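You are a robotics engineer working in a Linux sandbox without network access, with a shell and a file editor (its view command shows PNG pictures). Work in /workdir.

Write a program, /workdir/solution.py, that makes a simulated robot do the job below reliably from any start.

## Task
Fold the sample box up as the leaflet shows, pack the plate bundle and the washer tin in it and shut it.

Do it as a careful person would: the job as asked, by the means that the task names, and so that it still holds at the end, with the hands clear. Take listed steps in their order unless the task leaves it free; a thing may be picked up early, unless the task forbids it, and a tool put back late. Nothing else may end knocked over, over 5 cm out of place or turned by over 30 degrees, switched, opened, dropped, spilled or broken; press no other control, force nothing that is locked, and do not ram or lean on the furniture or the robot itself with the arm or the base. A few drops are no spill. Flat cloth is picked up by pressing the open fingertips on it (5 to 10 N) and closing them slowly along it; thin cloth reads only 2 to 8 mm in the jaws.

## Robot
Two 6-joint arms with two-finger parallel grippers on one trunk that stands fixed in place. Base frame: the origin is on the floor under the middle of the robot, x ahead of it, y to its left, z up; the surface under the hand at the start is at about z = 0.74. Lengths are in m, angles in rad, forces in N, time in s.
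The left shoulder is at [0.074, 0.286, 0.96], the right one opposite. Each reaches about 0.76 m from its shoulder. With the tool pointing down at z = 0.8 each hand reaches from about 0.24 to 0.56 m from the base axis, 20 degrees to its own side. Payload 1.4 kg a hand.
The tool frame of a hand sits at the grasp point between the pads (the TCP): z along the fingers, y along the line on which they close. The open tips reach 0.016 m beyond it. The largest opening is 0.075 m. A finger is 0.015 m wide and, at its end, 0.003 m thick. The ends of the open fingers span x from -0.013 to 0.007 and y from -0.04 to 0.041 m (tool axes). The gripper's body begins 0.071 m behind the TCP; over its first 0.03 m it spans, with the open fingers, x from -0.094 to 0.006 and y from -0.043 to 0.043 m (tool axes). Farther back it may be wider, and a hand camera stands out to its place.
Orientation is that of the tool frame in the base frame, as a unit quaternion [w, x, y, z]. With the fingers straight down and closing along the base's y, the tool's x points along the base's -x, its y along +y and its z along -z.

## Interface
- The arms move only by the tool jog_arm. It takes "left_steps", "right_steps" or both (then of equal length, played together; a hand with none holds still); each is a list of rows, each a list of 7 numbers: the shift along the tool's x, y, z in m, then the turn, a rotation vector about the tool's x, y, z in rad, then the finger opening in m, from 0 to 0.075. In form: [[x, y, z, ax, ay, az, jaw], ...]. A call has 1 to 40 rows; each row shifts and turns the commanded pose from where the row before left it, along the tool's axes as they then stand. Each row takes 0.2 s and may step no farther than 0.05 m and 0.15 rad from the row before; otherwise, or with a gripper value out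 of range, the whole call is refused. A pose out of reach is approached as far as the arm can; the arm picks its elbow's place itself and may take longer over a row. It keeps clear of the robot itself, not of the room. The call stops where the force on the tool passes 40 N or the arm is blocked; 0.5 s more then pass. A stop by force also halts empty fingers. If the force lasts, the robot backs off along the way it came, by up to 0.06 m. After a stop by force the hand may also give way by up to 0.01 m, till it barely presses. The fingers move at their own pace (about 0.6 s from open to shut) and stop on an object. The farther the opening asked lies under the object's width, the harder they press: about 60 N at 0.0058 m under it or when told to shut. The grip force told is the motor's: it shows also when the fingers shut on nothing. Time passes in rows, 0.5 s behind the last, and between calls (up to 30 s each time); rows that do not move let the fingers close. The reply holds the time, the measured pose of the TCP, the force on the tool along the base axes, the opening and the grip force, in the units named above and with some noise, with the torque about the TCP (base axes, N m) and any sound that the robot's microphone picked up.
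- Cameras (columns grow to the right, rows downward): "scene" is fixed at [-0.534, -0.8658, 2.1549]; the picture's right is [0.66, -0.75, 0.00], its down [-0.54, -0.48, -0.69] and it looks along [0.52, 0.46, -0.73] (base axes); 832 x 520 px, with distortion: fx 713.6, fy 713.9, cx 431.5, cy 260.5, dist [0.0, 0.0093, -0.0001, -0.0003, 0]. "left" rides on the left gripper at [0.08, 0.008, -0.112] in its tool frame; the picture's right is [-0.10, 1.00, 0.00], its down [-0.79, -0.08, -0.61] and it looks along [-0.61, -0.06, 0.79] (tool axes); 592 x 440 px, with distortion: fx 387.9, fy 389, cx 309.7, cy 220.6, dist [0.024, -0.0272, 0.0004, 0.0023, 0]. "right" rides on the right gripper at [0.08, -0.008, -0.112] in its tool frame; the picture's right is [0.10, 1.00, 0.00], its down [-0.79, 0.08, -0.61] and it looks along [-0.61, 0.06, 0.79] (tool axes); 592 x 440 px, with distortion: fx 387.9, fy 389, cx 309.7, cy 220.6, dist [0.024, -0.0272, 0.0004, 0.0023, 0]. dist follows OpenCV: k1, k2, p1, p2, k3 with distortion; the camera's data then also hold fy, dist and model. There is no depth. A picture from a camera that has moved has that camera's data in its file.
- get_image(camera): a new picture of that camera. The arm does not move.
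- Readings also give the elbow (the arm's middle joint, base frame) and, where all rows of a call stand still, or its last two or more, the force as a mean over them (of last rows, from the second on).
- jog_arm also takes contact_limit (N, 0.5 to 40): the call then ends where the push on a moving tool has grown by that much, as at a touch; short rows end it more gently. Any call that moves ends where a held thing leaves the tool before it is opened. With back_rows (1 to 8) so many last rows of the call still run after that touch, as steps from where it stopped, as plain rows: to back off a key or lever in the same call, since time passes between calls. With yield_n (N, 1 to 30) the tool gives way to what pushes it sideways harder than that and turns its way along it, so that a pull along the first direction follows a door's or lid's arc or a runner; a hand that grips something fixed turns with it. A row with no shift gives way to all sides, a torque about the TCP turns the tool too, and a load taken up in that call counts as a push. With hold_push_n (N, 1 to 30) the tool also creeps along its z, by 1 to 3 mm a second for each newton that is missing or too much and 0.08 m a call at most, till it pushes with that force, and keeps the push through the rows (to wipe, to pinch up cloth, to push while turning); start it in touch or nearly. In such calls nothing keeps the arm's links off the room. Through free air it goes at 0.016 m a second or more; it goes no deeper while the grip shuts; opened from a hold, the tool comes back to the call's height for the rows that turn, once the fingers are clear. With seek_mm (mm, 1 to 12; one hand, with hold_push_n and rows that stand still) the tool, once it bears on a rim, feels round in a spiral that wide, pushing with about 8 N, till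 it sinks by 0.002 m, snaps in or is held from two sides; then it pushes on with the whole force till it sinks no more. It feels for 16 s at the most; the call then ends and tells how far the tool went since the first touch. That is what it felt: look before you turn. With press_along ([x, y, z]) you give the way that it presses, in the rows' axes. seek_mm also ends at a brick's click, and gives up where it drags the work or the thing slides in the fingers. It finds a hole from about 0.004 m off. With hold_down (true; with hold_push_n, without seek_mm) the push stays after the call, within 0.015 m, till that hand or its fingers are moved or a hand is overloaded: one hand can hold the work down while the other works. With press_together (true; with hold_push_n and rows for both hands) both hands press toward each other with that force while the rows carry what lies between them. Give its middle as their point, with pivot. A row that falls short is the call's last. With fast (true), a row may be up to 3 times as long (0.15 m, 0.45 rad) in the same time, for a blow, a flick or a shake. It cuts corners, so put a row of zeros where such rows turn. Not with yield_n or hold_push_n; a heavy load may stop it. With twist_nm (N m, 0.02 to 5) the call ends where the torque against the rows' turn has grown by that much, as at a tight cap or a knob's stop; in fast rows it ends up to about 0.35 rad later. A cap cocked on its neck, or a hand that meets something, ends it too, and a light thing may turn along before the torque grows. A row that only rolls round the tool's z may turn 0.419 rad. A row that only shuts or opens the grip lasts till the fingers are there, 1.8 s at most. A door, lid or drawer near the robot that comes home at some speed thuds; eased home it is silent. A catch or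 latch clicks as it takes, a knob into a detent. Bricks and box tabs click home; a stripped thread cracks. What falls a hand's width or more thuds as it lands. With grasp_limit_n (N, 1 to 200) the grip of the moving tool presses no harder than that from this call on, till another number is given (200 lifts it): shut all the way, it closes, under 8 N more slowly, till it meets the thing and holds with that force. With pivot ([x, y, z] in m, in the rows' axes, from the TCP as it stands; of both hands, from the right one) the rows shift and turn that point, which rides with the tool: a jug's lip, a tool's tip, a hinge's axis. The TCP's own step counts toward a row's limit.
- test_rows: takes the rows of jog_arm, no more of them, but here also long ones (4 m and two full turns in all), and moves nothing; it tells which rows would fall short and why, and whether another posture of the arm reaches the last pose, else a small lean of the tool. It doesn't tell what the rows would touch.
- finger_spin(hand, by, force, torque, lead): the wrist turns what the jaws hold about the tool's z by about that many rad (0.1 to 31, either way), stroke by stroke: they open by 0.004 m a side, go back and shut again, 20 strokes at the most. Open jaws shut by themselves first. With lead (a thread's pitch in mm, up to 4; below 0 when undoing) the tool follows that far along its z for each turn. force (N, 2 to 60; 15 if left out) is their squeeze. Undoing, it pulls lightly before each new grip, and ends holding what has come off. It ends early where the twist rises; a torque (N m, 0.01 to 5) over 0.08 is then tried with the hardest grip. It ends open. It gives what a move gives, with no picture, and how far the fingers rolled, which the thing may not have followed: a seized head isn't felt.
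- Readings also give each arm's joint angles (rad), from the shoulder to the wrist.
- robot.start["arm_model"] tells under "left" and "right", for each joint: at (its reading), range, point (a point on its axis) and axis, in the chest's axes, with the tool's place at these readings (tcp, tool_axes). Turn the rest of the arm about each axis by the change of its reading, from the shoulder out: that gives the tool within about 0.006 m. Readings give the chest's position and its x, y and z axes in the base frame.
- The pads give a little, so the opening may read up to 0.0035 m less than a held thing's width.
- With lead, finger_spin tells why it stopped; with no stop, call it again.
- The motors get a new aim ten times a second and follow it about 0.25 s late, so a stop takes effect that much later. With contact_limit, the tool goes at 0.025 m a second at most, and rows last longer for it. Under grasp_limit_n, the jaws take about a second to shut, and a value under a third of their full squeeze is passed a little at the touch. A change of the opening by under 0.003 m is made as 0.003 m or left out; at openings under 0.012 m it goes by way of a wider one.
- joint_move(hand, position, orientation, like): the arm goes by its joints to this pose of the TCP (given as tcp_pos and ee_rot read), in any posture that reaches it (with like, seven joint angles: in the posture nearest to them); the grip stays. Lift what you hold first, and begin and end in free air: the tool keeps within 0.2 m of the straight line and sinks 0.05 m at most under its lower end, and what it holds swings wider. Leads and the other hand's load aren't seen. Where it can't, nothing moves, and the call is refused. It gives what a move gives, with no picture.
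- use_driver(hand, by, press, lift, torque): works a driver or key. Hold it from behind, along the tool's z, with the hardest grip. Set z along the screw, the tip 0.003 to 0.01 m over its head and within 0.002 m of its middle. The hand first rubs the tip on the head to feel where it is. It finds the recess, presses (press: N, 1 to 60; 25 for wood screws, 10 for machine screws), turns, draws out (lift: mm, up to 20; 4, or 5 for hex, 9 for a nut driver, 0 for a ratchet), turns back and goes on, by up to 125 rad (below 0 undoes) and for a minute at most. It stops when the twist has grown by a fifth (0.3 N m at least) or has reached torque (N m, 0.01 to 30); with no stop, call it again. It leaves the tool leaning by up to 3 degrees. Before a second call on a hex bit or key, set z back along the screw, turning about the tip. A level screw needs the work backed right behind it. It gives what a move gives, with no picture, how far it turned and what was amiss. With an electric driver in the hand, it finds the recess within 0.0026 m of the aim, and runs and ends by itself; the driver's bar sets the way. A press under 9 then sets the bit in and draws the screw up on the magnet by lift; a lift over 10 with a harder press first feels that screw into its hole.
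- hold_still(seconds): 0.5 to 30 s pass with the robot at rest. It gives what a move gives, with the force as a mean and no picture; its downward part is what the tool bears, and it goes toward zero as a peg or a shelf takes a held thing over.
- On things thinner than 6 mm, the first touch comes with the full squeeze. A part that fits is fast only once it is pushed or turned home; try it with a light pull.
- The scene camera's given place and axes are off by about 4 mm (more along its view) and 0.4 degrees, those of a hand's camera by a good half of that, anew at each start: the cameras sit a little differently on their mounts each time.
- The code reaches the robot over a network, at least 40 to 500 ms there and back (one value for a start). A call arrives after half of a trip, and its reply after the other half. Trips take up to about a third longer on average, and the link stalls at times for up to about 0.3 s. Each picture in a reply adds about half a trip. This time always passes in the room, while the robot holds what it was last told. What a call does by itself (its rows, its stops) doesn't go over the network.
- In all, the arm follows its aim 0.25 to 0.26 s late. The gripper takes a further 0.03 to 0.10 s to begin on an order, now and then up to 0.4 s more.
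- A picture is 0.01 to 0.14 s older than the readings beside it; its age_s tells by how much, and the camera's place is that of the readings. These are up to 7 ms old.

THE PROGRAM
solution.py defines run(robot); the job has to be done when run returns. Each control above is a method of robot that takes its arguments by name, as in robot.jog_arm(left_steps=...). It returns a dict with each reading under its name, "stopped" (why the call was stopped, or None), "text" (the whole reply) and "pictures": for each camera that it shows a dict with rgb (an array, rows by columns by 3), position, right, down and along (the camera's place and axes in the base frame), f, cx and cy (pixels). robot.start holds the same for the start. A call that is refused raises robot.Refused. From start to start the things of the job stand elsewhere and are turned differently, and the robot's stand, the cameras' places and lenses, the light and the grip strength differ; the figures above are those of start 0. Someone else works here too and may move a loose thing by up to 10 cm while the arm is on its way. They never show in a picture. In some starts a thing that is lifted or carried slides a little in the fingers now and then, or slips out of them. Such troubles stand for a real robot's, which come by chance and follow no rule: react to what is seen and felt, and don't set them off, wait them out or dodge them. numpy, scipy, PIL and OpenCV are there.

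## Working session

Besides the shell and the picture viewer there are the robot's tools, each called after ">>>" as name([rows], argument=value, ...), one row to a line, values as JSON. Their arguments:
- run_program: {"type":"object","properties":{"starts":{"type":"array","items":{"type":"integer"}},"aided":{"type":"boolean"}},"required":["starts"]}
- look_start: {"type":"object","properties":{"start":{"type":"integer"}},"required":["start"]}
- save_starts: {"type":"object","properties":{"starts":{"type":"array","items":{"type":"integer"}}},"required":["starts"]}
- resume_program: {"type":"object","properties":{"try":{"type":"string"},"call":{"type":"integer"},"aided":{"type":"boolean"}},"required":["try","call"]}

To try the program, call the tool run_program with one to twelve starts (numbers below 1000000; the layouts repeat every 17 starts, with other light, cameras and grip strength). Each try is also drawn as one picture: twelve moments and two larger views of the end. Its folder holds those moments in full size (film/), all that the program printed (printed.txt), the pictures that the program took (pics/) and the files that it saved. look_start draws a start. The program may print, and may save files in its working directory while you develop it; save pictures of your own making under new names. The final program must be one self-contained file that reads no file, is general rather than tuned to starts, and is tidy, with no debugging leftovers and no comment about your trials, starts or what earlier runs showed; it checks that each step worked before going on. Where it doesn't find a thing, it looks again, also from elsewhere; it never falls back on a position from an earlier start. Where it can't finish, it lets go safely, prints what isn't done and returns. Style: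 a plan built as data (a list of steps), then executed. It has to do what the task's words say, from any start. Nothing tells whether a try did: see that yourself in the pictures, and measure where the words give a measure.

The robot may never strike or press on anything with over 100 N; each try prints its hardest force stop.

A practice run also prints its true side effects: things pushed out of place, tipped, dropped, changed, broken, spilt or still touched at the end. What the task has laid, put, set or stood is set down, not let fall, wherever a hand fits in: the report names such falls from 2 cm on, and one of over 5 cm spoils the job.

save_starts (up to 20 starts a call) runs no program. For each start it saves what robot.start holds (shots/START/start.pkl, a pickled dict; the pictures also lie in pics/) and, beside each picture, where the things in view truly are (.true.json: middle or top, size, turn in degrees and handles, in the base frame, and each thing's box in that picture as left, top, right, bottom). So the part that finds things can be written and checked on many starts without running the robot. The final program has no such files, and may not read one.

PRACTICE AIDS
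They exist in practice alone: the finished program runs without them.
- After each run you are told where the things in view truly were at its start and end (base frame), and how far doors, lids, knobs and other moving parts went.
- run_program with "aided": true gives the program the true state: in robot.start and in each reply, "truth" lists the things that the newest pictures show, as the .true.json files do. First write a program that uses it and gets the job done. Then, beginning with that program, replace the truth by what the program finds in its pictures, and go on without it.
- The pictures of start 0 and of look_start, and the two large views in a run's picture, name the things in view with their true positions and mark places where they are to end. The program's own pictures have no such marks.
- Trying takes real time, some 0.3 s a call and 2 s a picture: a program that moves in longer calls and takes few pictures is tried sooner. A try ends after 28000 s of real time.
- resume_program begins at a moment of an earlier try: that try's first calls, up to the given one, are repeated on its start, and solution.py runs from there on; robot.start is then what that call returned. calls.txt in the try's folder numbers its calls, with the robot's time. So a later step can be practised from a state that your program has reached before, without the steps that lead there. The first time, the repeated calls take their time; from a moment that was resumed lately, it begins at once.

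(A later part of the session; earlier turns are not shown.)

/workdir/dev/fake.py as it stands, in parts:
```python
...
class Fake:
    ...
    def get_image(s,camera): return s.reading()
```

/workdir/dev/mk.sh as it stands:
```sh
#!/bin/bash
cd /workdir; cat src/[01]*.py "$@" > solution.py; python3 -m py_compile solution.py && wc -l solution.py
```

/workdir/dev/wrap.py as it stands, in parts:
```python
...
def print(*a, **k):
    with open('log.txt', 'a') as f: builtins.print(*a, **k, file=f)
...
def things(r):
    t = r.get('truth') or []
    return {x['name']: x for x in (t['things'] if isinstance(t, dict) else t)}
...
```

```bash
cd /workdir; sed -n 330,540p src/10_job.py; cat src/06_rig.py
```

```text
        self.follow(stances, {hand: keys[:3]})
        self.rig.grip(hand, 0.0, 8, grasp_limit_n=60)
        if not self.gripping(hand, name):
            raise Failure('the fingers missed the ' + name)
        self.rig.carrying, self.way_back = hand, (name, [self.planner.aim(stances[hand], key) for key in keys])
        del self.room.items[name]
        self.not_set_down.add(name)
        self.follow(stances, {hand: keys[3:]})
        return stances, stroke.keys[4:]

    def carry(self, name, goals, height):
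        stances, keys = self.pick_up(name, goals, height)
        hand = self.rig.carrying
        self.planner.travel({hand: self.planner.aim(stances[hand], keys[0])})
        if height:
            self.eyes.glance(hand)
        if not self.gripping(hand, name):
            raise Failure('the %s has slipped out' % name)
        self.follow(stances, {hand: keys[:3]})
        self.rig.carrying = None
        self.not_set_down.remove(name)
        self.rig.grip(hand, keys[3].jaw, 5, grasp_limit_n=200)
        self.follow(stances, {hand: keys[3:]})
        self.room.items[name] = np.r_[apply(self.belief.box(), keys[3].point)[:2], 0]
        self.eyes.find_item(name)

    def in_the_way(self, name):
        if name not in self.room.items:
            return 1
        return -self.room.lookup(self.zone, *item_outline(name, on_table(self.room.items[name]))[:, :2].T).min()

    def free_spots(self, name, turns):
        """Some places near an item, out of the blank's way, where it could lie turned by so much."""
        room, (x, y) = self.room, Room.POINTS[:, :2].T
        size, now = np.hypot(ITEMS[name].length, ITEMS[name].across) / 2, room.items[name]
        reach = np.min([np.linalg.norm((Room.POINTS - shoulder(hand))[:, :2], axis=1) for hand in SIDE], 0)
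        free = (np.minimum(self.zone, room.from_blank(self.belief.box())).ravel() > size + 0.012) & (np.abs(reach - 0.38) < 0.14)
        balls = as_balls(Room.POINTS, size)[:, None]
        free &= (x > room.edge + size + 0.02) & (room.gap(balls) > 0.025) & (room.item_gap(balls, (name,)) > 0.03)
        order = np.argsort(np.hypot(x - now[0], y - now[1]) + 1.5 * np.maximum(0.37 - x, 0))
        return [self.beside_box(np.r_[spot, now[2] + turn]) for spot in Room.POINTS[order[free[order]], :2][:320:40] for turn in turns]

    def clear_away(self, name):
        if name in self.room.items:
            self.carry(name, self.free_spots(name, (0, 0.8, -0.8)), 0.0)
        else:
            self.eyes.find_item(name)

    def unpacked(self, name):
        return protrusion(name, self.beside_box(self.room.items[name])) if name in self.room.items else 1

    def berths(self, name):
        """The places for an item in the tray, beside the middle and clear of the other one."""
        def clear(berth):
            outline = item_outline(name, self.belief.box() @ pose(rot(berth[2] * Z), berth * [1, 1, 0]))
            return protrusion(name, berth) < -0.003 and self.room.item_gap(as_balls(outline), (name,)) > 0.005

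        return list(filter(clear, np.c_[0.033 * BERTHS + [0, 0.005], np.arctan2(*BERTHS.T[::-1]) + (0 if is_round(name) else np.pi / 2)]))

    def pack(self, name):
        """Sets an item down in the tray; if no hand can do that in one grip, lays it ready for that."""
        def effort(start, goals, height):
            return self.best_carry(name, start, goals, height)[0]

        self.doubts, berths = [], self.berths(name)
        start = self.beside_box(self.room.items[name]) if name in self.room.items else None
        if start is None or effort(start, berths, CARD) < EASY:
            return self.carry(name, berths, CARD)
        spots = [spot for spot in self.free_spots(name, (0, 0.8, -0.8, 1.6)) if effort(start, [spot], 0.0) < EASY]
        if not spots:
            return self.carry(name, berths, CARD)
        self.carry(name, [min(spots, key=lambda spot: effort(spot, berths, CARD))], 0.0)

    # ---- carrying a plan out

    def take_stock(self):
        """Looks at the box if it was touched since the last look."""
        if self.doubts is not None and self.station is not None:
            self.eyes.look(self.doubts)
        self.doubts = None

    def put_back(self):
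        """Sets a carried item down where it was taken."""
        hand, (name, aims) = self.rig.carrying, self.way_back
        if self.gripping(hand, name):
            with suppress(Failure):
                self.planner.travel({hand: aims[3]})
                self.rig.move({hand: [aims[2]._replace(jaw=0.0, force=aims[3].force)]})
            with suppress(Failure):
                down = apply(self.rig.aim[hand].pose, END)[2] - TABLE
                self.rig.move({hand: [shifted(self.rig.aim[hand]._replace(force=NONE, step=0.005), -down * Z)]})
        self.rig.carrying = None

    def withdraw(self):
        """Lets go, and draws the fingers back along their length."""
        rig = self.rig
        rig.settle()
        if rig.carrying:
            self.put_back()
        for hand in SIDE:
            with suppress(Failure):
                if rig.reading[hand + '_finger_force'] > 3:
                    rig.grip(hand, min(rig.opening(hand) + 0.025, 0.075), grasp_limit_n=200)
                for _ in range(4):
                    aim = rig.aim[hand]
                    if apply(aim.pose, END)[2] < TABLE + 0.08 or self.planner.work_gap(self.planner.resting(hand), self.belief.box()) < 0.025:
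                        rig.move({hand: [shifted(aim._replace(step=0.012), 0.03 * unit(0.5 * Z - aim.pose[:3, 2]))]})
        self.doubts = self.doubts or []

    def achieve(self, step, plan):
        """Tries a step till the pictures show it done; the longer that takes, the more of its slack is granted."""
        for attempt in range(step.tries + 1):
            try:
                self.take_stock()
                if step.shortfall(self) <= step.slack * ramp(attempt, 1, 3):
                    return True
                if attempt < step.tries:
                    for need in plan:
                        if need.title in step.needs and need.shortfall(self) > need.slack:
                            self.achieve(need, plan)
                    self.attempt = self.planner.whim = min(attempt, 2)
                    step.action(self, *step.arguments)
            except Failure as failure:
                print('%s: %s' % (step.title, failure))
                self.withdraw()
        return False


# ---------------------------------------------------------------- the plan

Step = namedtuple('Step', 'title action arguments shortfall slack needs tries can_wait', defaults=(0, (), 5, False))
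Step.__doc__ = """What a Job is to do; by how much it is not yet done, and how much of that will do if need be;
the earlier steps that have to hold still; and whether a later step can make up for it."""


def short_of(degrees, *creases):
    return lambda job: degrees - sum(job.belief.shape[name] for name in creases)


def side_short_of(degrees, rank):
    return lambda job: degrees - job.belief.shape[job.sides()[rank]]


def short_of_packed(name):
    """An item that has fallen into the tray is taken up and set down again, if that can be done."""
    return lambda job: max(job.unpacked(name), 0.005 * (name in job.not_set_down))


def make_plan():
    plan = [Step('find the blank', Job.survey, (), lambda job: job.station is None, tries=2)]
    plan += [Step('move the %s aside' % name, Job.clear_away, (name,), lambda job, name=name: job.in_the_way(name), 0.02, tries=8) for name in ITEMS]
    plan += [Step('slide the blank into reach', Job.bring_to_station, (), lambda job: job.distance_to(job.station) - 0.01, 0.02)]

    for rank, (which, crack) in enumerate((('first', Job.crack_first_side), ('second', Job.crack_second_side))):
        plan += [Step('crack the %s side' % which, crack, (), side_short_of(9, rank), 3, ('stand the first side up',)[:rank], tries=8),
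                 Step('stand the %s side up' % which, Job.stand_up, (rank,), side_short_of(72, rank), 8, ('crack the %s side' % which,))]

    back_ears, front_ears = ('far back ear', 'near back ear'), ('far front ear', 'near front ear')
    plan += [Step('turn the %s in' % ear, Job.tuck, (ear, {'front': (0, 0.26), 'lid': (0, -0.11)}), short_of(68, ear), 10,
                  ('stand the second side up',), tries=3, can_wait=True) for ear in back_ears]
    plan += [Step('turn the %s in' % ear, Job.tuck, (ear, {'front': (0, 0.11)}), short_of(68, ear), 10,
                  ('stand the second side up',)) for ear in front_ears]

    by_a_side = [(side, 0.045, (0, 0.032)) for side in SIDES[::-1]]
    plan += [Step('crack the front wall', Job.hoist, ('front wall', by_a_side, 42), short_of(8, *FRONT), 3),
             Step('roll the front wall over', Job.roll, (), short_of(250, *FRONT), 0,
                  ('turn the far front ear in', 'turn the near front ear in', 'crack the front wall')),
             Step('press its tabs home', Job.latch, (), lambda job: 2 - job.rig.clicks, 0, ('roll the front wall over',))]
    plan += [Step('see that the %s is in' % ear, Job.tuck, (ear, {'front': (0, 0.26), 'lid': (0, -0.02)}), short_of(58, ear)) for ear in back_ears]

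    by_the_sides = [(side, 0.035, (0, 0.021)) for side in SIDES[::-1]]
    for wing, side in (('far wing', 'near side'), ('near wing', 'far side')):
        plan += [Step('crack the ' + wing, Job.hoist, (wing, [(side, 0.035, (y, 0.021)) for y in (-0.02, 0.01)], 46), short_of(8, wing), 3)]
    plan += [Step('crack the flap', Job.hoist, ('flap', by_the_sides, 41), short_of(8, 'flap'), 3),
             Step('fold the back wall up', Job.tilt, ((91, 85, 79),), short_of(28, 'back wall'), 5)]

    def wing_steps(title):
        return [Step(title % wing, Job.fold_in, (wing, 0.01 + 0.01 * s, 155, 11, ((0, 0.138), (0.02 * s, 0.145), (0.02 * s, 0.17))),
                     short_of(91, wing), 3, ('crack the ' + wing,)) for wing, s in (('far wing', 1), ('near wing', -1))]

    plan += wing_steps('fold the %s in')
    plan += [Step('fold the flap in', Job.fold_in, ('flap', -0.035, 102, 0, ((0, 0.16), (0, 0.14))), short_of(52, 'flap'), 10, ('crack the flap',))]
    plan += wing_steps('see that the %s is in')
    plan += [Step('set the tray down', Job.tilt, ((0,),), lambda job: job.belief.lies_on != 'base')]

    plan += [Step('pack the ' + name, Job.pack, (name,), short_of_packed(name), 0.016, tries=10) for name in ITEMS]
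    return plan + [Step('shut the lid', Job.shut, (), short_of(176, 'back wall', 'lid'), 2)]


def execute(job, plan):
    """Does the steps in turn; gives those that are not done."""
    for number, step in enumerate(plan):
        if not job.achieve(step, plan) and not step.can_wait:
            return plan[number:]
    return []


def run(robot):
    job = Job(robot)
    left_undone = execute(job, make_plan())
    with suppress(Failure):
        job.planner.travel(PARK)
    print('Not done: ' + '; '.join(step.title for step in left_undone) if left_undone else 'The box is folded, packed and shut.')


# ---------------------------------------------------------------- moving the arms

MOST_LEAD = 0.1, 0.29
Aim = namedtuple('Aim', 'pose jaw force at step', defaults=(NONE, END, 0.02))


def tips_at(R, point, across=0.0):
    """The tool pose that puts the finger ends (or the point that far across them) there."""
    return pose(R, point - R @ END - R[..., 1] * np.asarray(across)[..., None])


def shifted(aim, shift):
    return aim._replace(pose=pose(p=shift) @ aim.pose)


def blend(A, B, share):
    """Poses between A and B; the finger ends go straight."""
    R = A[:3, :3] @ rot(share[:, None] * rotvec(A[:3, :3].T @ B[:3, :3]))
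    a, b = apply(A, END), apply(B, END)
    return tips_at(R, a + share[:, None] * (b - a))


def lead(hand, q, force, at):
    """How far the joints must be asked beyond their places for a point of the tool to exert a force, and what share
    of the force they can be asked for."""
    frames = chain(hand, q)
    point = frames[6][..., :3, 3] + (frames[6][..., :3, :3] @ at[..., None])[..., 0]
    extra = torques(frames, point, force) * (1 / STIFFNESS + FLEX)
    change = fk(hand, q + extra) - frames[6]
    far, turned = np.linalg.norm(change[..., :3, 3], axis=-1), np.linalg.norm(change[..., :3, :3], axis=(-1, -2)) / np.sqrt(2)
    share = 1 / np.maximum(1, np.maximum(far / MOST_LEAD[0], turned / MOST_LEAD[1]))
    return extra * share[..., None], share


def joint_paths(ways):
    """Postures, a row apart, that lead each hand of {hand: [postures]} through its own, all ending together."""
    marks = {h: np.r_[0, np.cumsum(np.abs(np.diff(qs, axis=0) * [1.4, 1.4, 1.4, 1, 1, 1]).max(1) + 1e-6)] for h, qs in ways.items()}
    share = np.linspace(0, 1, 2 + int(max(m[-1] for m in marks.values()) / 0.12))
    return {h: np.stack([np.interp(share * marks[h][-1], marks[h], q) for q in np.transpose(qs)], 1) for h, qs in ways.items()}


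class Rig:
    """Moves the soft arms to true poses: it asks for as much more as friction and the wanted force take up."""

    def __init__(self, robot, belief):
        self.robot, self.belief, self.reading, self.carrying, self.clicks = robot, belief, robot.start, None, 0
        self.jaw = {h: min(0.075, self.opening(h)) for h in SIDE}
        self.sent, self.q, self.lag, self.aim = {}, {}, {}, {}
        self.settle()

    def call(self, control, **arguments):
        self.reading = getattr(self.robot, control)(**arguments)
        self.clicks += sum(line.count('click') for line in self.reading['text'].split('\n') if line.startswith('heard'))

    def opening(self, hand):
        return self.reading[hand + '_grip_width']

    def joints(self, hand):
        return ik(hand, read_pose(self.reading, hand))[0]

    def tool(self, hand):
        load = STIFFNESS * (ik(hand, self.sent[hand])[0] - self.joints(hand))
        return self.belief.tool(hand, self.joints(hand) - FLEX * load)

    def miss(self, hand):
        """How far the working finger's end is from where it is meant to be."""
        aim = self.aim[hand]
        return apply(self.tool(hand), aim.at) - apply(aim.pose, aim.at)

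    def anchor(self, hand):
        """Makes the commanded pose that of the readings."""
        T = self.sent[hand] = read_pose(self.reading, hand)
        x, y, z, w = Rotation.from_matrix(T[:3, :3]).as_quat()
        with suppress(self.robot.Refused):
            self.call('joint_move', hand=hand, position=T[:3, 3].tolist(), orientation=[w, x, y, z])

    def settle(self):
        """Takes the arms as they stand."""
        for h in SIDE:
            self.anchor(h)
            self.q[h], self.lag[h] = ik(h, self.sent[h])[0], np.zeros(6)
            self.aim[h] = Aim(self.belief.tool(h, self.q[h]), self.jaw[h])

    def commands(self, hand, qs, loads):
        out = []
        for q, extra in zip(qs, lead(hand, qs, loads[:, :3], loads[:, 3:])[0]):
            self.lag[hand] = np.clip(self.lag[hand] + 4 * (q - self.q[hand]), -DEAD_BAND, DEAD_BAND)
            self.q[hand] = q
            out.append(np.clip(q + extra + self.lag[hand], LIMITS[:, 0] + 0.01, LIMITS[:, 1] - 0.01))
        return fk(hand, np.array(out))

    def rows(self, goals):
        """Splits {hand: [(pose, opening)]} into rows: the goal's number, {hand: row} and {hand: pose after it}."""
        at = {h: self.sent[h] for h in goals}
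        for number, goal in enumerate(zip(*goals.values())):
            steps = [as_vector(inv(at[h]) @ T) for h, (T, _) in zip(goals, goal)]
            count = 1 + int(max(max(np.linalg.norm(s[:3]) / 0.045, np.linalg.norm(s[3:]) / 0.14) for s in steps))
            for poses in zip(*(blend(at[h], T, np.arange(1, count + 1) / count) for h, (T, _) in zip(goals, goal))):
                row = {h: as_vector(inv(at[h]) @ T).tolist() + [float(jaw)] for h, T, (_, jaw) in zip(goals, poses, goal)}
                at = dict(zip(goals, poses))
                yield number, row, at

    def send(self, goals, **options):
        """Commands {hand: [(pose, opening)]}. A stop because card left a grip drops the push of both hands;
        that is taken up again."""
        rows = list(self.rows(goals))
        for first in range(0, len(rows), 40):
            part = rows[first:first + 40]
            self.call('jog_arm', **{h + '_steps': [row[h] for _, row, _ in part] for h in goals}, **options)
            why = self.reading['stopped'] or ('out of reach' if 'out of reach' in self.reading['text'] else None)
            stop_row = re.search(r'in row (\d+)', why or '')
            number, row, at = part[min(int(stop_row.group(1)), len(part)) - 1 if stop_row else -1]
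            for h in goals:
                self.sent[h], self.jaw[h] = at[h], row[h][6]
            if why and 'left the tool' in why and not self.carrying:
                pushes = {h: [(self.sent[h], self.jaw[h])] * 2 for h in SIDE}
                for h in SIDE:
                    self.anchor(h)
                self.send(pushes)
                return self.send({h: goal[number:] for h, goal in goals.items()}, **options)
            if why:
                self.settle()
                raise Failure('an arm was stopped: ' + why)

    def move(self, ways, **options):
        """Leads the hands through {hand: [aims]} in straight lines, in step with each other."""
        poses, jaws, loads = ({h: [] for h in ways} for _ in range(3))
        at = dict(self.aim)
        for aims in zip(*ways.values()):
            count = np.ceil(max(max(np.linalg.norm(apply(aim.pose, END) - apply(at[h].pose, END)) / aim.step,
                                    np.linalg.norm(as_vector(inv(at[h].pose) @ aim.pose)[3:]) / 0.12,
                                    np.linalg.norm(aim.force - at[h].force) / 3, 1) for h, aim in zip(ways, aims)))
            share = np.arange(1, count + 1) / count
            for h, aim in zip(ways, aims):
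                now, at[h] = at[h], aim
                poses[h] += list(blend(now.pose, aim.pose, share))
                jaws[h] += list(now.jaw + share * (aim.jaw - now.jaw))
                loads[h] += list(np.linspace(np.r_[now.force, now.at], np.r_[aim.force, aim.at], len(share) + 1)[1:])
        postures = {h: self.belief.joints(h, np.array(poses[h])) for h in ways}
        if min(margin.min() for _, margin in postures.values()) < 0:
            raise Failure('a hand cannot reach')
        self.aim = at
        self.send({h: list(zip(self.commands(h, postures[h][0], np.array(loads[h])), jaws[h])) for h in ways}, **options)

    def swing(self, paths, aims):
        """Leads the hands by their joints along {hand: postures} to {hand: aim}."""
        self.aim = {**self.aim, **aims}
        self.send({h: [(T, aims[h].jaw) for T in self.commands(h, qs[1:], np.zeros((len(qs) - 1, 6)))] for h, qs in paths.items()})

    def grip(self, hand, jaw, rows=4, **options):
        """Opens or shuts the fingers where they stand."""
        self.aim[hand] = self.aim[hand]._replace(jaw=jaw)
        self.send({hand: [(self.sent[hand], jaw)] * rows}, **options)
        return self.opening(hand)

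    def wait(self, seconds):
        self.call('hold_still', seconds=seconds)
```

```bash
cd /workdir; cat src/03_card.py; cat dev/wrap.py; cat dev/x.py; cat dev/full.py; ls tries 2>/dev/null | tail -5; ls | head -40
```

```text
# ---------------------------------------------------------------- the box
# Its frame has the origin in the middle of the base, y toward the lid and x toward the robot.

CARD = 0.003
Panel = namedtuple('Panel', 'parent hinge out outline')


def flat_blank():
    """Each panel with a point of its crease, the way from there to its far edge, and its outline (drawn in mm)."""
    def both(half):
        return half + [(-x, y) for x, y in half[::-1]]

    drawn = {'base': (None, (0, 0), (0, 1), both([(86.5, -81.6), (86.5, 81.6)])),
             'front wall': ('base', (0, -81.6), (0, -1), both([(87.5, -81.6), (87.5, -136.7)])),
             'wall top': ('front wall', (0, -136.7), (0, -1), both([(86, -136.7), (84.6, -143.3)])),
             'inner wall': ('wall top', (0, -143.3), (0, -1), both([(84.6, -143.3), (81.3, -198.2), (65, -198.2),
                                                                    (62.5, -201.5), (33.5, -201.5), (31, -198.2)])),
             'back wall': ('base', (0, 81.6), (0, 1), both([(83.3, 81.6), (83.3, 136.6)])),
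             'lid': ('back wall', (0, 136.6), (0, 1), both([(83.3, 136.6), (83.3, 289.6)])),
             'flap': ('lid', (0, 289.6), (0, 1), both([(77.5, 289.6), (66, 336)]))}
    side = [(86.5, -78.2), (141.8, -78.2), (141.8, 78.2), (86.5, 78.2)]
    wing = [(82.2, 143.5), (90, 145), (98, 150.5), (108, 159), (116, 170), (129.5, 194), (129.5, 265), (82.2, 282.5)]
    ear = [(89.5, 78.2), (89.5, 138.3), (131, 138.3), (140.3, 119.5), (140.3, 78.2)]
    for s, which in ((1, 'near'), (-1, 'far')):
        drawn[which + ' side'] = 'base', (86.5 * s, 0), (s, 0), np.multiply(side, (s, 1))
        drawn[which + ' wing'] = 'lid', (82.2 * s, 213), (s, 0), np.multiply(wing, (s, 1))
        for e, end in ((-1, 'front'), (1, 'back')):
            drawn['%s %s ear' % (which, end)] = which + ' side', (114.9 * s, 78.2 * e), (0, e), np.multiply(ear, (s, e))
    return {name: Panel(parent, np.r_[np.array(hinge) / 1000, CARD / 2], np.r_[out, 0.0], np.array(outline) / 1000)
            for name, (parent, hinge, out, outline) in drawn.items()}


PANELS = flat_blank()
CREASES = list(PANELS)[1:]
FRONT = ('front wall', 'wall top', 'inner wall')
SIDES = ('far side', 'near side')
TRAY = FRONT + SIDES + ('near front ear', 'far front ear')


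def crease_axis(name):
    return np.cross(PANELS[name].out, Z)


def width(name):
    panel = PANELS[name]
    return 0.057 if name == 'inner wall' else ((panel.outline - panel.hinge[:2]) @ panel.out[:2]).max()


def bending(name, degrees):
    R = rot(np.radians(degrees)[..., None] * crease_axis(name))
    return pose(R, PANELS[name].hinge - R @ PANELS[name].hinge)


def panel_poses(shape):
    """For each panel, what carries its points from the flat blank to the box folded by {crease: degrees}. The panel
    named under 'held' stays where it lay, unless all is carried on by a pose under 'moved'."""
    poses = {'base': np.eye(4)}
    for name in CREASES:
        poses[name] = poses[PANELS[name].parent] @ bending(name, shape[name])
    back = shape.get('moved', np.eye(4)) @ inv(poses[shape['held']])
    return {name: back @ T for name, T in poses.items()}


def stacked_poses(shape):
    return np.stack(np.broadcast_arrays(*panel_poses(shape).values()), -3)


def panel_blocks(box, shape):
    blocks = []
    for name, T in panel_poses(shape).items():
        low, high = PANELS[name].outline.min(0), PANELS[name].outline.max(0)
        blocks.append((box @ T @ pose(p=np.r_[(low + high) / 2, CARD / 2]), np.r_[(high - low) / 2, CARD / 2]))
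    return blocks


def blank_drawing():
    """The flat blank at 0.5 mm a cell, each panel filled with its number."""
    drawing = np.full((1400, 1400), -1, np.int32)
    for number, panel in enumerate(PANELS.values()):
        cv2.fillPoly(drawing, [np.round(panel.outline * 2000 + 700).astype(np.int32)], number)
    return drawing


DRAWING = blank_drawing()


def panel_at(points):
    cells = np.clip(points[..., :2] * 2000 + 700.5, 0, 1399).astype(int)
    return DRAWING[cells[..., 1], cells[..., 0]]


def outline_points(step):
    """Points along all panels' outlines: where, which way is out, whose they are, and which panel lies beyond (-1 for none)."""
    found = []
    for number, panel in enumerate(PANELS.values()):
        corners, following = panel.outline, np.roll(panel.outline, -1, 0)
        sense = np.sign((corners[:, 0] * following[:, 1] - corners[:, 1] * following[:, 0]).sum())
        for a, b in zip(corners, following):
            count = int(np.linalg.norm(b - a) / step)
            out = sense * np.cross(np.r_[unit(b - a), 0], Z)
            found += [(np.r_[a + (b - a) * (i + 0.5) / count, CARD / 2], out, number) for i in range(count)]
    points, outs, owners = (np.array(column) for column in zip(*found))
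    return points, outs, owners, panel_at(points + 0.001 * outs)


EDGE, EDGE_OUT, EDGE_OWNER, EDGE_BEYOND = outline_points(0.007)
EDGE_CUT, EDGE_CREASE = EDGE_BEYOND < 0, np.maximum(EDGE_OWNER, EDGE_BEYOND) - 1
OWNED = np.eye(len(PANELS))[EDGE_OWNER]
EDGE_LEVER = ((EDGE - OWNED @ [panel.hinge for panel in PANELS.values()]) * (OWNED @ [panel.out for panel in PANELS.values()])).sum(-1)


def box_outline(shape):
    """The outline points of the folded box, in its frame."""
    return (stacked_poses(shape)[EDGE_OWNER] @ np.c_[EDGE, np.ones(len(EDGE))][..., None])[:, :3, 0]


# ================================================================ development wrapper
import pickle, time, os, traceback
np.set_printoptions(precision=1, suppress=True, linewidth=220)
import builtins
def print(*a, **k):
    with open('log.txt', 'a') as f: builtins.print(*a, **k, file=f)
if os.environ.get('OFFLINE'): print = builtins.print
class Counter:
    def __init__(s, r, n=0): s.r, s.n, s.start, s.Refused, s.truth, s.t, s.fresh, s.when = r, n, r.start, r.Refused, {}, 0, {}, {}
    def __getattr__(s, k):
        f = getattr(s.r, k)
        def g(**kw):
            s.n += 1
            try: r = f(**kw)
            except s.Refused as e: print('  !! #%d refused' % s.n, k, str(e)[:150]); raise
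            s.t = r.get('time', s.t)
            if r.get('stopped'): print('  !! #%d' % s.n, r['stopped'][:100])
            for l in r['text'].split('\n'):
                if any(w in l.lower() for w in ('sound', 'click', 'thud', 'hear', 'crack', 'out of reach')): print('  ** #%d' % s.n, l[:120])
            if k == 'get_image': s.fresh = things(r); s.truth.update(s.fresh); s.when.update({n: s.n for n in s.fresh})
            return r
        return g
def things(r):
    t = r.get('truth') or []
    return {x['name']: x for x in (t['things'] if isinstance(t, dict) else t)}
def tname(n, sense):
    if n == 'base': return 'sample box'
    a, b = ('right', 'left') if sense > 0 else ('left', 'right')
    return 'sample box ' + n.replace('wing', 'lid wing').replace('flap', 'lid flap').replace('near', a).replace('far', b)
def ab(n): return ''.join(w[0] for w in n.split()) if ' ' in n else n
def truth_angles(t, sense): return {n: t[tname(n, sense)]['now'] for n in CREASES if tname(n, sense) in t}
def truth_place(belief, t, angles):
    P = panel_poses({**belief.shape, **angles}); A = []; W = []
    for n, p in PANELS.items():
        if tname(n, belief.sense) in t:
            x = t[tname(n, belief.sense)]
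            A.append((apply(P[p.parent], p.hinge)[:2] if p.parent else np.zeros(2)) * [belief.sense, 1]); W.append(x.get('pivot', x['centre'])[:2])
    if len(A) < 3: return None
    A = np.array(A) @ [1, 1j]; W = np.array(W) @ [1, 1j]
    r = ((W - W.mean()) * (A - A.mean()).conj()).sum(); r /= abs(r); c = W.mean() - r * A.mean()
    return np.array([c.real, c.imag, belief.x[2] + (np.angle(r) - belief.x[2] + np.pi) % (2 * np.pi) - np.pi])
SIGHTS = []
_sight = Eyes.sight
def sight_logged(self, hand):
    before = pickle.dumps(self.belief.__dict__); s = _sight(self, hand); s.n = self.rig.robot.n; s.truth = dict(self.rig.robot.fresh)
    pickle.dump(dict(belief=before, hand=hand, n=s.n, white=self.white[hand], jaw=self.rig.opening(hand), other=self.planner.resting(OTHER[hand]), truth=s.truth,
                     items=dict(self.room.items), picture={k: v for k, v in s.picture.items() if k != 'rgb'}), open('sight%04d.pkl' % s.n, 'wb'))
    return s
Eyes.sight = sight_logged
_register = Eyes.register
def register_logged(self, sight, *a, **k):
    b = self.belief; tip = apply(inv(b.lens(sight.hand)), END); V = sight.view(); t0 = time.process_time()
    fit = _register(self, sight, *a, **k)
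    d = (apply(inv(sight.view()), tip) - apply(inv(V), tip)) * 1000
    print('    fit #%d %s' % (sight.n, sight.hand[0]), '%d/%d' % (fit.found.sum(), fit.shown.sum()) if fit else 'NONE', d, '%.1fs' % (time.process_time() - t0))
    return fit
Eyes.register = register_logged
_best = Planner.best_of
def best_logged(self, options, box):
    t0 = time.process_time(); r = _best(self, options, box)
    print('    plan cost %.1f' % r[0], 'option', [o is r[1] for o in options].index(True) if r[1] else None, 'of', len(options), {h[0]: (R[:, 2].round(2).tolist(), R[:, 0].round(2).tolist()) for h, R in (r[2] or {}).items()} if r[1] else '', 'at', box[:2, 3] * 1000, '%.1fs' % (time.process_time() - t0))
    return r
Planner.best_of = best_logged
_move = Rig.move
def move_logged(self, ways, **k):
    _move(self, ways, **k); B = inv(self.belief.box())
    for h in ways:
        a = self.aim[h]
        print('      #%d %s' % (self.robot.n, h[0]), 'aim', apply(B @ a.pose, a.at) * 1000, 'miss', B[:3, :3] @ self.miss(h) * 1000, 'F', B[:3, :3] @ self.reading[h + '_contact_force'], 'w%.1f' % (self.opening(h) * 1000))
Rig.move = move_logged
_grip = Rig.grip
def grip_logged(self, hand, jaw, *a, **k):
    w = _grip(self, hand, jaw, *a, **k); print('      #%d %s grip %.0f -> %.1f' % (self.robot.n, hand[0], jaw * 1000, w * 1000)); return w
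Rig.grip = grip_logged
_stock = Job.take_stock
def stock_logged(self):
    d = self.doubts is not None and self.station is not None
    try: _stock(self)
    finally:
        if d: report(self.rig, self.room)
Job.take_stock = stock_logged
_spot = Eyes.spot
def spot_logged(self, name, sights, near=None):
    r = _spot(self, name, sights, near); t = self.rig.robot.truth.get(name)
    print('    spot #%d' % self.rig.robot.n, name, self.room.items[name] * [1000, 1000, 57.3] if r else None, t and (t['centre'], t['yaw'], t.get('tilt'))); return r
Eyes.spot = spot_logged
RIG = ('jaw', 'sent', 'q', 'lag', 'aim', 'carrying', 'clicks')
def save_state(job, title):
    rig = job.rig
    d = dict(title=title, n=rig.robot.n, belief=vars(job.belief), room=vars(job.room), white=job.eyes.white, truth=rig.robot.truth,
             rig={k: getattr(rig, k) for k in RIG if k != 'aim'}, aim={h: tuple(a) for h, a in rig.aim.items()},
             job={k: v for k, v in vars(job).items() if k not in ('belief', 'room', 'rig', 'planner', 'eyes', 'way_back')})
    if not os.environ.get('OFFLINE'): pickle.dump(d, open('state%04d.pkl' % rig.robot.n, 'wb'))
def START_PICTURES(path):
    import glob; out = {}
    for f in sorted(glob.glob('/workdir/runs/*_start%s/sight0*.pkl' % path.split('_start')[1].split('/')[0]))[-40:]:
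        d = pickle.load(open(f, 'rb')); out[d['hand']] = dict(d['picture'], rgb=np.zeros((440, 592, 3), np.uint8))
    return out
def load_state(robot, path):
    d = pickle.load(open(path, 'rb')); robot.n = d['n']; robot.truth = d['truth']
    job = Job.__new__(Job); job.belief = Belief.__new__(Belief); job.belief.fixed = []; job.belief.rests = ['base']; vars(job.belief).update(d['belief']); vars(job.belief).pop('lies_on', 0);
    if not job.belief.fixed and d['rig'].get('clicks'): job.belief.fixed = list(TRAY)
    job.room = Room(); vars(job.room).update(d['room'])
    rig = job.rig = Rig.__new__(Rig); rig.robot, rig.belief, rig.reading = robot, job.belief, robot.start; rig.clicks = 0; vars(rig).update(d['rig']); rig.aim = {h: Aim(*a) for h, a in d['aim'].items()}
    job.planner = Planner(rig, job.room); robot.start.setdefault('pictures', {}); robot.start['pictures'] = {**START_PICTURES(path), **robot.start['pictures']}; job.eyes = Eyes(rig, job.planner); job.eyes.white = d['white']; job.way_back = None; job.not_set_down = set(); vars(job).update(d['job'])
    return job, d['title']
class Enough(Exception): pass
def logged_plan(stop=None):
    def wrap(step):
        def action(job, *a):
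            save_state(job, step.title)
            if step.title == stop: raise Enough
            print('=== #%d %.0fs' % (job.rig.robot.n, job.rig.robot.t), step.title, 'attempt', job.attempt); step.action(job, *a)
            if step.action is Job.survey: report(job.rig, job.room); print('edge %.3f station' % job.room.edge, job.station * [1000, 1000, 57.3]); save_map(job.room)
        return step._replace(action=action)
    return [wrap(s) for s in make_plan()]
def dev_run(robot, stop=None, resume=None, tries=None):
    robot = Counter(robot); plan = logged_plan(stop); first = 0
    if tries: plan = [s._replace(tries=tries) for s in plan]
    if resume:
        job, title = load_state(robot, resume); first = [s.title for s in plan].index(title)
    else: job = Job(robot)
    undone = None
    try:
        for step in plan[first:]:
            if step.title == stop: job.take_stock(); save_state(job, stop); break
            if not job.achieve(step, plan) and not step.can_wait: undone = step.title; break
        with suppress(Failure): job.planner.travel(PARK)
    except Enough: pass
    except Exception: print(traceback.format_exc()); undone = 'CRASH'
    print('END', undone, '%.0fs' % robot.t); builtins.print('END', undone)
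WATCH = []
def peek(rig, hands, label=''):
    t = {}
    for c in list(hands) + ['scene']:
        t.update(things(rig.robot.get_image(camera=c))); A = truth_angles(t, rig.belief.sense)
        if all(n in A for n in WATCH): break
    print('        ~#%d' % rig.robot.n, label, ' '.join('%s %s' % (ab(n), '%.0f' % A[n] if n in A else '?') for n in WATCH), 'tilt', t.get('sample box', {}).get('tilt'))
def watch(*names, hands=None):
    WATCH[:] = names
    def move(self, ways, **k):
        for aims in zip(*ways.values()):
            move_logged(self, {h: [a] for h, a in zip(ways, aims)}, **k); peek(self, ways)
    def grip(self, hand, *a, **k):
        w = grip_logged(self, hand, *a, **k); peek(self, [hand]); return w
    Rig.move = lambda self, ways, **k: (move if hands is None or set(ways) & set(hands) else move_logged)(self, ways, **k); Rig.grip = grip
def report(rig, room, label=''):
    b = rig.belief; t = rig.robot.truth; A = truth_angles(t, b.sense); S = b.shape; p = truth_place(b, rig.robot.fresh, {**S, **A}); old = {n: rig.robot.n - rig.robot.when.get(tname(n, b.sense), 0) > 3 for n in CREASES}
    print('  #%d %.0fs cpu%.0f' % (rig.robot.n, rig.robot.t, time.process_time()), label, b.lies_on, b.x[:3] * [1000, 1000, 57.3], 'err', None if p is None else (b.x[:3] - p) * [1000, 1000, 57.3], 'tilt', t.get('sample box', {}).get('tilt'))
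    print('     ', ' '.join('%s %.0f%s' % (ab(n), S[n], '(%.0f%s)' % (A[n], '~' if old[n] else '!!' * int(abs(A[n] - S[n]) > 6)) if n in A else '') for n in CREASES if max(abs(S[n]), abs(A.get(n, 0))) > 2 and not (n in b.fixed and abs(A.get(n, 90) - 90) < 4)))
def report_items(rig, room):
    t = rig.robot.truth
    for n in ITEMS: print('     ', n, room.items[n] * [1000, 1000, 57.3] if n in room.items else None, n in t and (t[n]['centre'], t[n]['yaw'], t[n].get('tilt')))
def save_map(room, name='map.png'):
    cv2.imwrite(name, np.dstack([(room.low == 0) * 150, np.broadcast_to((room.XS < room.edge)[:, None], room.low.shape) * 100, (room.tall == 0) * 255]).astype(np.uint8)[::-1, ::-1])
def run(robot):
    job, _ = load_state(Counter(robot), '/workdir/runs/126_start221/state0147.pkl')
    watch('front wall', 'wall top', 'inner wall', 'near side', 'far side', 'near front ear', 'far front ear', hands=['left'])
    job.roll()
def run(robot): dev_run(robot)
__pycache__
dev
geo.py
kin_probe.py
pics
runs
shots
show.py
solution.py
src
src_v1
start0
v
```

```bash
cd /workdir; grep -n "=== #147" -A75 runs/126_start221/log.txt | cut -c1-200; ls runs | tail -5
```

```text
175:=== #147 415s roll the front wall over attempt 0
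176-    plan cost 2.9 option 0 of 2 {'l': ([0.34, -0.03, -0.94], [0.94, -0.08, 0.34]), 'r': ([0.0, -0.64, -0.76], [0.0, 0.76, -0.64])} at [404.2 121.5] 0.1s
177-    fit #149 l 96/104 [-0.9  1.3  1.5] 0.0s
178-    fit #150 r 58/60 [-0.3 -1.2  0.8] 0.0s
179-      #151 r aim [-86.5  45.   36.1] miss [-0.2  1.2  0.1] F [-0.4 -0.6 13.2] w2.1
180-      #152 l aim [  42.  -207.8    2.2] miss [2.7 1.8 2.4] F [-1.3 -1.9  3.2] w0.0
181-      #153 l aim [ 42.  -43.6  81.2] miss [3.3 4.6 0.2] F [ 1.7 -1.6  4.4] w54.0
182-    plan cost 0.5 option 0 of 2 {'l': ([0.34, -0.03, -0.94], [0.94, -0.08, 0.34]), 'r': ([0.0, -0.39, -0.92], [0.0, 0.92, -0.39])} at [403.6 121.9] 0.1s
183-      #154 r aim [-86.5  45.  101.1] miss [0.2 1.9 0.2] F [-2.  -2.2 -0.5] w39.9
184-      #156 r aim [86.5 45.  35.6] miss [0.3 0.7 0.4] F [-0.5  1.2 13. ] w2.1
185-      #157 l aim [ 42.  -61.   16.7] miss [-7.9 11.4 -1.8] F [-2.9  2.9  2.1] w36.3
186-      #158 l grip 0 -> 36.0
187-      #159 l grip 20 -> 35.7
188-  !! #160 stopped in row 5 (left hand): the held thing left the tool; the commanded pose is now the measured o
189-      #164 l aim [ 42.  -63.   92.7] miss [-2.2 -2.2  2.9] F [ 0.4 -0.3 -0.2] w29.1
190-      #165 r aim [ 86.5  45.  100.6] miss [-0.5  1.2 -0.9] F [-0.  -0.1 -1.6] w39.9
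191-    fit #168 l 166/208 [ 6.6  9.4 -1. ] 0.1s
192-    fit #169 r 76/108 [ 3.2  2.1 -0.5] 0.1s
193-    fit #168 l 164/206 [ 0.1 -1.2 -0.9] 0.1s
194-    fit #169 r 80/109 [ 1.9 -0.1 -0.3] 0.1s
195-  #169 467s cpu46  base [410.6 133.5 181.6] err None tilt None
196-      fw 48 wt 45 iw 48 ns 85 nw 12 nfe 89 nbe 88 fs 87 ffe 87 fbe 84
197-=== #169 467s roll the front wall over attempt 1
198-    plan cost 6.1 option 0 of 2 {'l': ([0.34, -0.03, -0.94], [0.94, -0.08, 0.34]), 'r': ([0.0, -0.64, -0.76], [0.0, 0.76, -0.64])} at [410.6 133.5] 0.1s
199-    plan cost 5.6 option 0 of 2 {'l': ([0.34, -0.03, -0.94], [0.94, -0.08, 0.34]), 'r': ([0.0, -0.64, -0.76], [0.0, 0.76, -0.64])} at [405. 120.] 0.1s
200-    plan cost 5.8 option 0 of 2 {'l': ([0.34, -0.03, -0.94], [0.94, -0.08, 0.34]), 'r': ([0.0, -0.64, -0.76], [0.0, 0.76, -0.64])} at [392.5 120. ] 0.1s
201-    plan cost 7.0 option 0 of 2 {'l': ([0.34, -0.03, -0.94], [0.94, -0.08, 0.34]), 'r': ([0.0, -0.64, -0.76], [0.0, 0.76, -0.64])} at [417.5 120. ] 0.1s
202-    plan cost 6.8 option 0 of 2 {'l': ([0.34, -0.03, -0.94], [0.94, -0.08, 0.34]), 'r': ([0.0, -0.64, -0.76], [0.0, 0.76, -0.64])} at [405. 120.] 0.1s
203-    plan cost 6.5 option 0 of 2 {'l': ([0.34, -0.03, -0.94], [0.94, -0.08, 0.34]), 'r': ([0.0, -0.64, -0.76], [0.0, 0.76, -0.64])} at [405.  80.] 0.1s
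204-    plan cost 6.4 option 0 of 2 {'l': ([0.34, -0.03, -0.94], [0.94, -0.08, 0.34]), 'r': ([0.0, -0.64, -0.76], [0.0, 0.76, -0.64])} at [405. 160.] 0.1s
205-    plan cost 5.1 option 0 of 2 {'l': ([0.34, -0.03, -0.94], [0.94, -0.08, 0.34]), 'r': ([0.0, -0.64, -0.76], [0.0, 0.76, -0.64])} at [392.5 120. ] 0.1s
206-    plan cost 100.0 option None of 2  at [417.5 120. ] 0.1s
207-    plan cost 5.8 option 0 of 2 {'l': ([0.34, -0.03, -0.94], [0.94, -0.08, 0.34]), 'r': ([0.0, -0.56, -0.83], [0.0, 0.83, -0.56])} at [392.5 120. ] 0.1s
208-    plan cost 100.0 option None of 2  at [417.5  80. ] 0.1s
209-    plan cost 5.2 option 0 of 2 {'l': ([0.34, -0.03, -0.94], [0.94, -0.08, 0.34]), 'r': ([0.0, -0.64, -0.76], [0.0, 0.76, -0.64])} at [392.5 160. ] 0.1s
210-    plan cost 5.7 option 0 of 2 {'l': ([0.34, -0.03, -0.94], [0.94, -0.08, 0.34]), 'r': ([0.0, -0.64, -0.76], [0.0, 0.76, -0.64])} at [392.5  80. ] 0.1s
211-    plan cost 100.0 option None of 2  at [417.5 160. ] 0.1s
212-    plan cost 100.0 option None of 2  at [405.  80.] 0.1s
213-    plan cost 6.2 option 0 of 2 {'l': ([0.34, -0.03, -0.94], [0.94, -0.08, 0.34]), 'r': ([0.0, -0.64, -0.76], [0.0, 0.76, -0.64])} at [405. 160.] 0.1s
214-    plan cost 100.0 option None of 2  at [405. 160.] 0.1s
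215-    plan cost 100.0 option None of 2  at [417.5 200. ] 0.1s
216-    plan cost 100.0 option None of 2  at [442.5  80. ] 0.1s
217-    plan cost 5.5 option 0 of 2 {'l': ([0.34, -0.03, -0.94], [0.94, -0.08, 0.34]), 'r': ([0.0, -0.64, -0.76], [0.0, 0.76, -0.64])} at [392.5 120. ] 0.1s
218-    plan cost 100.0 option None of 2  at [417.5 120. ] 0.1s
219-    plan cost 4.8 option 0 of 2 {'l': ([0.34, -0.03, -0.94], [0.94, -0.08, 0.34]), 'r': ([0.0, -0.64, -0.76], [0.0, 0.76, -0.64])} at [392.5 200. ] 0.1s
220-    plan cost 6.8 option 0 of 2 {'l': ([0.34, -0.03, -0.94], [0.94, -0.08, 0.34]), 'r': ([0.0, -0.64, -0.76], [0.0, 0.76, -0.64])} at [405. 200.] 0.1s
221-    plan cost 100.0 option None of 2  at [417.5  80. ] 0.1s
222-    plan cost 4.3 option 0 of 2 {'l': ([0.34, -0.03, -0.94], [0.94, -0.08, 0.34]), 'r': ([0.0, -0.64, -0.76], [0.0, 0.76, -0.64])} at [380. 160.] 0.1s
223-    plan cost 5.8 option 0 of 2 {'l': ([0.34, -0.03, -0.94], [0.94, -0.08, 0.34]), 'r': ([0.0, -0.64, -0.76], [0.0, 0.76, -0.64])} at [380. 120.] 0.1s
224-    plan cost 100.0 option None of 2  at [442.5 200. ] 0.1s
225-    plan cost 4.6 option 0 of 2 {'l': ([0.34, -0.03, -0.94], [0.94, -0.08, 0.34]), 'r': ([0.0, -0.64, -0.76], [0.0, 0.76, -0.64])} at [392.5 200. ] 0.1s
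226-    plan cost 100.0 option None of 2  at [442.5 120. ] 0.1s
227-    plan cost 100.0 option None of 2  at [430.  80.] 0.1s
228-    plan cost 100.0 option None of 2  at [430. 200.] 0.1s
229-    plan cost 100.0 option None of 2  at [455. 160.] 0.1s
230-    plan cost 100.0 option None of 2  at [392.5 160. ] 0.1s
231-    plan cost 5.3 option 0 of 2 {'l': ([0.34, -0.03, -0.94], [0.94, -0.08, 0.34]), 'r': ([0.0, -0.64, -0.76], [0.0, 0.76, -0.64])} at [392.5  80. ] 0.1s
232-    plan cost 100.0 option None of 2  at [417.5 200. ] 0.1s
233-    plan cost 100.0 option None of 2  at [430. 200.] 0.1s
234-    plan cost 6.1 option 0 of 2 {'l': ([0.34, -0.03, -0.94], [0.94, -0.08, 0.34]), 'r': ([0.0, -0.64, -0.76], [0.0, 0.76, -0.64])} at [405. 160.] 0.1s
235-    plan cost 5.1 option 0 of 2 {'l': ([0.34, -0.03, -0.94], [0.94, -0.08, 0.34]), 'r': ([0.0, -0.56, -0.83], [0.0, 0.83, -0.56])} at [380. 120.] 0.1s
236-    plan cost 4.6 option 0 of 2 {'l': ([0.34, -0.03, -0.94], [0.94, -0.08, 0.34]), 'r': ([0.0, -0.64, -0.76], [0.0, 0.76, -0.64])} at [392.5 160. ] 0.1s
237-    plan cost 6.4 option 0 of 2 {'l': ([0.34, -0.03, -0.94], [0.94, -0.08, 0.34]), 'r': ([0.0, -0.64, -0.76], [0.0, 0.76, -0.64])} at [380.  80.] 0.1s
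238-    plan cost 100.0 option None of 2  at [467.5 160. ] 0.1s
239-    plan cost 100.0 option None of 2  at [392.5  80. ] 0.1s
240-    plan cost 100.0 option None of 2  at [417.5 160. ] 0.1s
241-    plan cost 100.0 option None of 2  at [442.5 200. ] 0.1s
242-    plan cost 100.0 option None of 2  at [442.5 160. ] 0.1s
243-    plan cost 100.0 option None of 2  at [467.5 200. ] 0.1s
244-    plan cost 100.0 option None of 2  at [380.  80.] 0.1s
245-    plan cost 4.0 option 0 of 2 {'l': ([0.34, -0.03, -0.94], [0.94, -0.08, 0.34]), 'r': ([0.0, -0.64, -0.76], [0.0, 0.76, -0.64])} at [380. 120.] 0.1s
246-    plan cost 0.2 option 0 of 12 {'l': ([-0.0, 0.0, -1.0], [0.26, -0.97, -0.0]), 'r': ([-0.07, 0.07, -1.0], [0.7, -0.71, -0.1])} at [410.6 133.5] 0.5s
247-    fit #171 l 59/63 [0.7 0.1 0. ] 0.0s
248-    fit #172 r 41/46 [0.1 0.4 0.3] 0.0s
249-      #173 l aim [ 37.5 -36.2  73. ] miss [ 0.1  0.8 -0.5] F [ 0.1  1.1 -0.1] w50.1
250-      #173 r aim [ 17.3 233.9  73.2] miss [ 1.7 -1.1 -0.7] F [ 0.9  0.6 -1.2] w50.1
125_start222
125_start223
126_start221
126_start222
127_start221
```

```bash
cd /workdir; cut -c1-170 runs/127_start221/log.txt | tail -64
```

```text
    plan cost 2.9 option 0 of 2 {'l': ([0.34, -0.03, -0.94], [0.94, -0.08, 0.34]), 'r': ([0.0, -0.64, -0.76], [0.0, 0.76, -0.64])} at [404.2 121.5] 0.2s
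    fit #149 l 94/102 [-0.9  1.3  1.5] 0.0s
    fit #150 r 57/60 [-0.6 -0.9  0.6] 0.1s
      #151 r aim [-86.5  45.   36.1] miss [ 0.8 -0.1  0.4] F [-3.1 -2.   9.6] w2.1
      #152 l aim [  42.  -207.8   72.2] miss [ 0.7  0.3 -0.5] F [-1.   1.1  0.3] w0.0
        ~#153  fw 8 wt 1 iw -0 ns 78 fs 90 nfe 89 ffe 86 tilt 0
      #154 l aim [  42.  -207.8   12.2] miss [ 1.6  1.3 -1.3] F [0.4 1.1 0.2] w0.0
        ~#155  fw 8 wt 1 iw -0 ns 78 fs 90 nfe 89 ffe 86 tilt 0
      #156 l aim [  42.  -207.8    2.2] miss [3.1 1.1 1.6] F [ 1.7 -0.4  1.2] w0.0
        ~#157  fw 8 wt 1 iw -0 ns 78 fs 90 nfe 89 ffe 86 tilt 0
      #158 l aim [  42.  -207.8    2.2] miss [3.6 0.4 2. ] F [-0.1 -0.8  4.5] w0.0
        ~#159  fw 8 wt 1 iw -0 ns 78 fs 90 nfe 89 ffe 86 tilt 0
      #160 l aim [  42.  -195.8    5.2] miss [ 3.9 -1.6  2.5] F [ 0.8 -5.6  0.9] w0.0
        ~#161  fw 10 wt 1 iw -0 ns 78 fs 90 nfe 89 ffe 86 tilt 0
      #162 l aim [  42.  -191.3   34.3] miss [4.4 3.5 1.8] F [-2.  -2.4 -0.6] w0.0
        ~#163  fw 22 wt 4 iw 3 ns 78 fs 90 nfe 89 ffe 86 tilt 0
      #164 l aim [  42.  -178.2   59.8] miss [4.7 4.7 0.9] F [-0.1 -2.9 -0.8] w8.4
        ~#165  fw 32 wt 7 iw 6 ns 78 fs 90 nfe 89 ffe 86 tilt 0
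      #166 l aim [  42.  -158.5   80.8] miss [ 3.4  3.7 -1.7] F [-1.3 -2.5 -1.5] w21.6
        ~#167  fw 41 wt 10 iw 9 ns 78 fs 90 nfe 89 ffe 87 tilt 0
      #168 l aim [  42.  -134.    96.9] miss [ 2.7  2.2 -1.5] F [ 2.3 -1.5 -0.3] w36.0
        ~#169  fw 57 wt 9 iw 8 ns 78 fs 90 nfe 89 ffe 88 tilt 0
      #170 l aim [  42.  -109.1  107.2] miss [ 2.1  3.3 -1.3] F [-2.1 -2.3 -1.1] w50.7
        ~#171  fw 72 wt 8 iw 7 ns 78 fs 90 nfe 89 ffe 89 tilt 0
      #172 l aim [ 42.  -83.1 110.9] miss [ 2.6  3.  -2.2] F [-0.5 -0.8 -0.7] w53.4
        ~#173  fw 86 wt 7 iw 6 ns 78 fs 90 nfe 89 ffe 89 tilt 0
      #174 l aim [ 42.  -62.7 100.5] miss [2.7 5.9 3.3] F [ 1.2 -3.4  1.4] w53.4
        ~#175  fw 90 wt 19 iw 14 ns 78 fs 90 nfe 93 ffe 90 tilt 0
      #176 l aim [ 42.  -51.4  92.2] miss [1.9 6.  2.3] F [-0.8 -2.6  2.8] w53.4
        ~#177  fw 90 wt 33 iw 16 ns 78 fs 90 nfe 96 ffe 90 tilt 0
      #178 l aim [ 42.  -43.6  80.8] miss [2.4 4.8 1.6] F [ 1.1 -1.3  4.7] w53.7
        ~#179  fw 90 wt 28 iw 41 ns 78 fs 90 nfe 95 ffe 90 tilt 0
    plan cost 0.5 option 0 of 2 {'l': ([0.34, -0.03, -0.94], [0.94, -0.08, 0.34]), 'r': ([0.0, -0.39, -0.92], [0.0, 0.92, -0.39])} at [403.6 121.9] 0.1s
      #180 r aim [-86.5  45.  101.1] miss [ 0.5  1.4 -0.6] F [-1.9 -0.7 -0.2] w39.9
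      #182 r aim [86.5 45.  35.6] miss [-0.8  0.9  1.7] F [-0.3  0.1 13.7] w2.1
      #183 l aim [ 42.  -39.   60.7] miss [ 0.1  2.7 -6.5] F [ 0.5 -0.3  3.9] w53.7
        ~#184  fw 90 wt 52 iw 55 ns 90 fs 88 nfe 90 ffe 90 tilt 0
      #185 l aim [ 42.  -41.   44.7] miss [-1.2 -0.5 -9.7] F [0.6 0.3 2.9] w50.7
        ~#186  fw 90 wt 76 iw 55 ns 90 fs 88 nfe 90 ffe 92 tilt 0
      #187 l aim [ 42.  -44.   27.7] miss [-4.9 -0.9 -7.4] F [1.6 2.  7.8] w43.8
        ~#188  fw 88 wt 88 iw 57 ns 90 fs 89 nfe 90 ffe 90 tilt 0
      #189 l aim [ 42.  -52.   20.7] miss [-5.9  1.2  0.3] F [0.2 0.3 6.3] w36.3
        ~#190  fw 89 wt 93 iw 58 ns 90 fs 90 nfe 90 ffe 90 tilt 0
      #191 l aim [ 42.  -61.   16.7] miss [-6.7  6.1  5.4] F [-2.9  1.   4.8] w27.9
        ~#192  fw 89 wt 95 iw 59 ns 90 fs 90 nfe 90 ffe 90 tilt 0
      #193 l grip 0 -> 8.7
        ~#194  fw 90 wt 73 iw 107 ns 90 fs 88 nfe 90 ffe 90 tilt 0
      #195 l grip 0 -> 9.3
        ~#196  fw 90 wt 74 iw 106 ns 90 fs 88 nfe 90 ffe 90 tilt 0
  ** #197 heard: click, click
      #197 l aim [-79.3 -68.3  56. ] miss [-2.5 -2.7  6.1] F [-0.1 -0.4 28.9] w9.6
        ~#198  fw 90 wt 83 iw 97 ns 90 fs 89 nfe 90 ffe 90 tilt 0
      #199 l aim [-79.3 -68.3  56. ] miss [-2.7 -2.9  5.9] F [-2.2 -0.7 27.4] w9.6
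        ~#200  fw 90 wt 84 iw 97 ns 90 fs 89 nfe 90 ffe 90 tilt 0
      #201 l aim [-79.3 -68.3  56. ] miss [-2.6 -2.9  5.9] F [-1.5 -0.7 27. ] w9.6
        ~#202  fw 90 wt 84 iw 96 ns 90 fs 89 nfe 90 ffe 90 tilt 0
      #203 l grip 20 -> 20.4
        ~#204  fw 90 wt 90 iw 90 ns 90 fs 89 nfe 90 ffe 90 tilt 0
      #205 l aim [ 42.  -63.   22.7] miss [-1.7 -1.  -1. ] F [-0.2 -0.9  0.1] w29.1
        ~#206  fw 90 wt 90 iw 89 ns 90 fs 89 nfe 90 ffe 90 tilt 0
      #207 l aim [ 42.  -63.   92.7] miss [-1.3 -0.1 -1.4] F [ 0.2 -0.2 -2. ] w29.1
        ~#208  fw 90 wt 90 iw 89 ns 90 fs 89 nfe 90 ffe 90 tilt 0
      #209 r aim [ 86.5  45.  100.6] miss [0.4 2.4 1.6] F [ 0.2  0.8 -0.6] w39.9
```

```bash
cd /workdir; cat > dev/x.py <<'EOF'
def run(robot):
    t = {}
    for c in ('left', 'right', 'scene'):
        t.update(things(robot.get_image(camera=c)))
    print({k[11:]: v.get('now') for k, v in t.items() if 'now' in v})
    print(t.get('sample box'))
EOF
dev/mk.sh dev/wrap.py dev/x.py; sed -n 155,160p runs/126_start221/calls.txt | cut -c1-150
```

```text
2482 solution.py
155 440.7 s jog_arm
156 445.0 s jog_arm
157 448.4 s jog_arm
158 450.6 s jog_arm
159 452.4 s jog_arm
160 454.6 s jog_arm
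```

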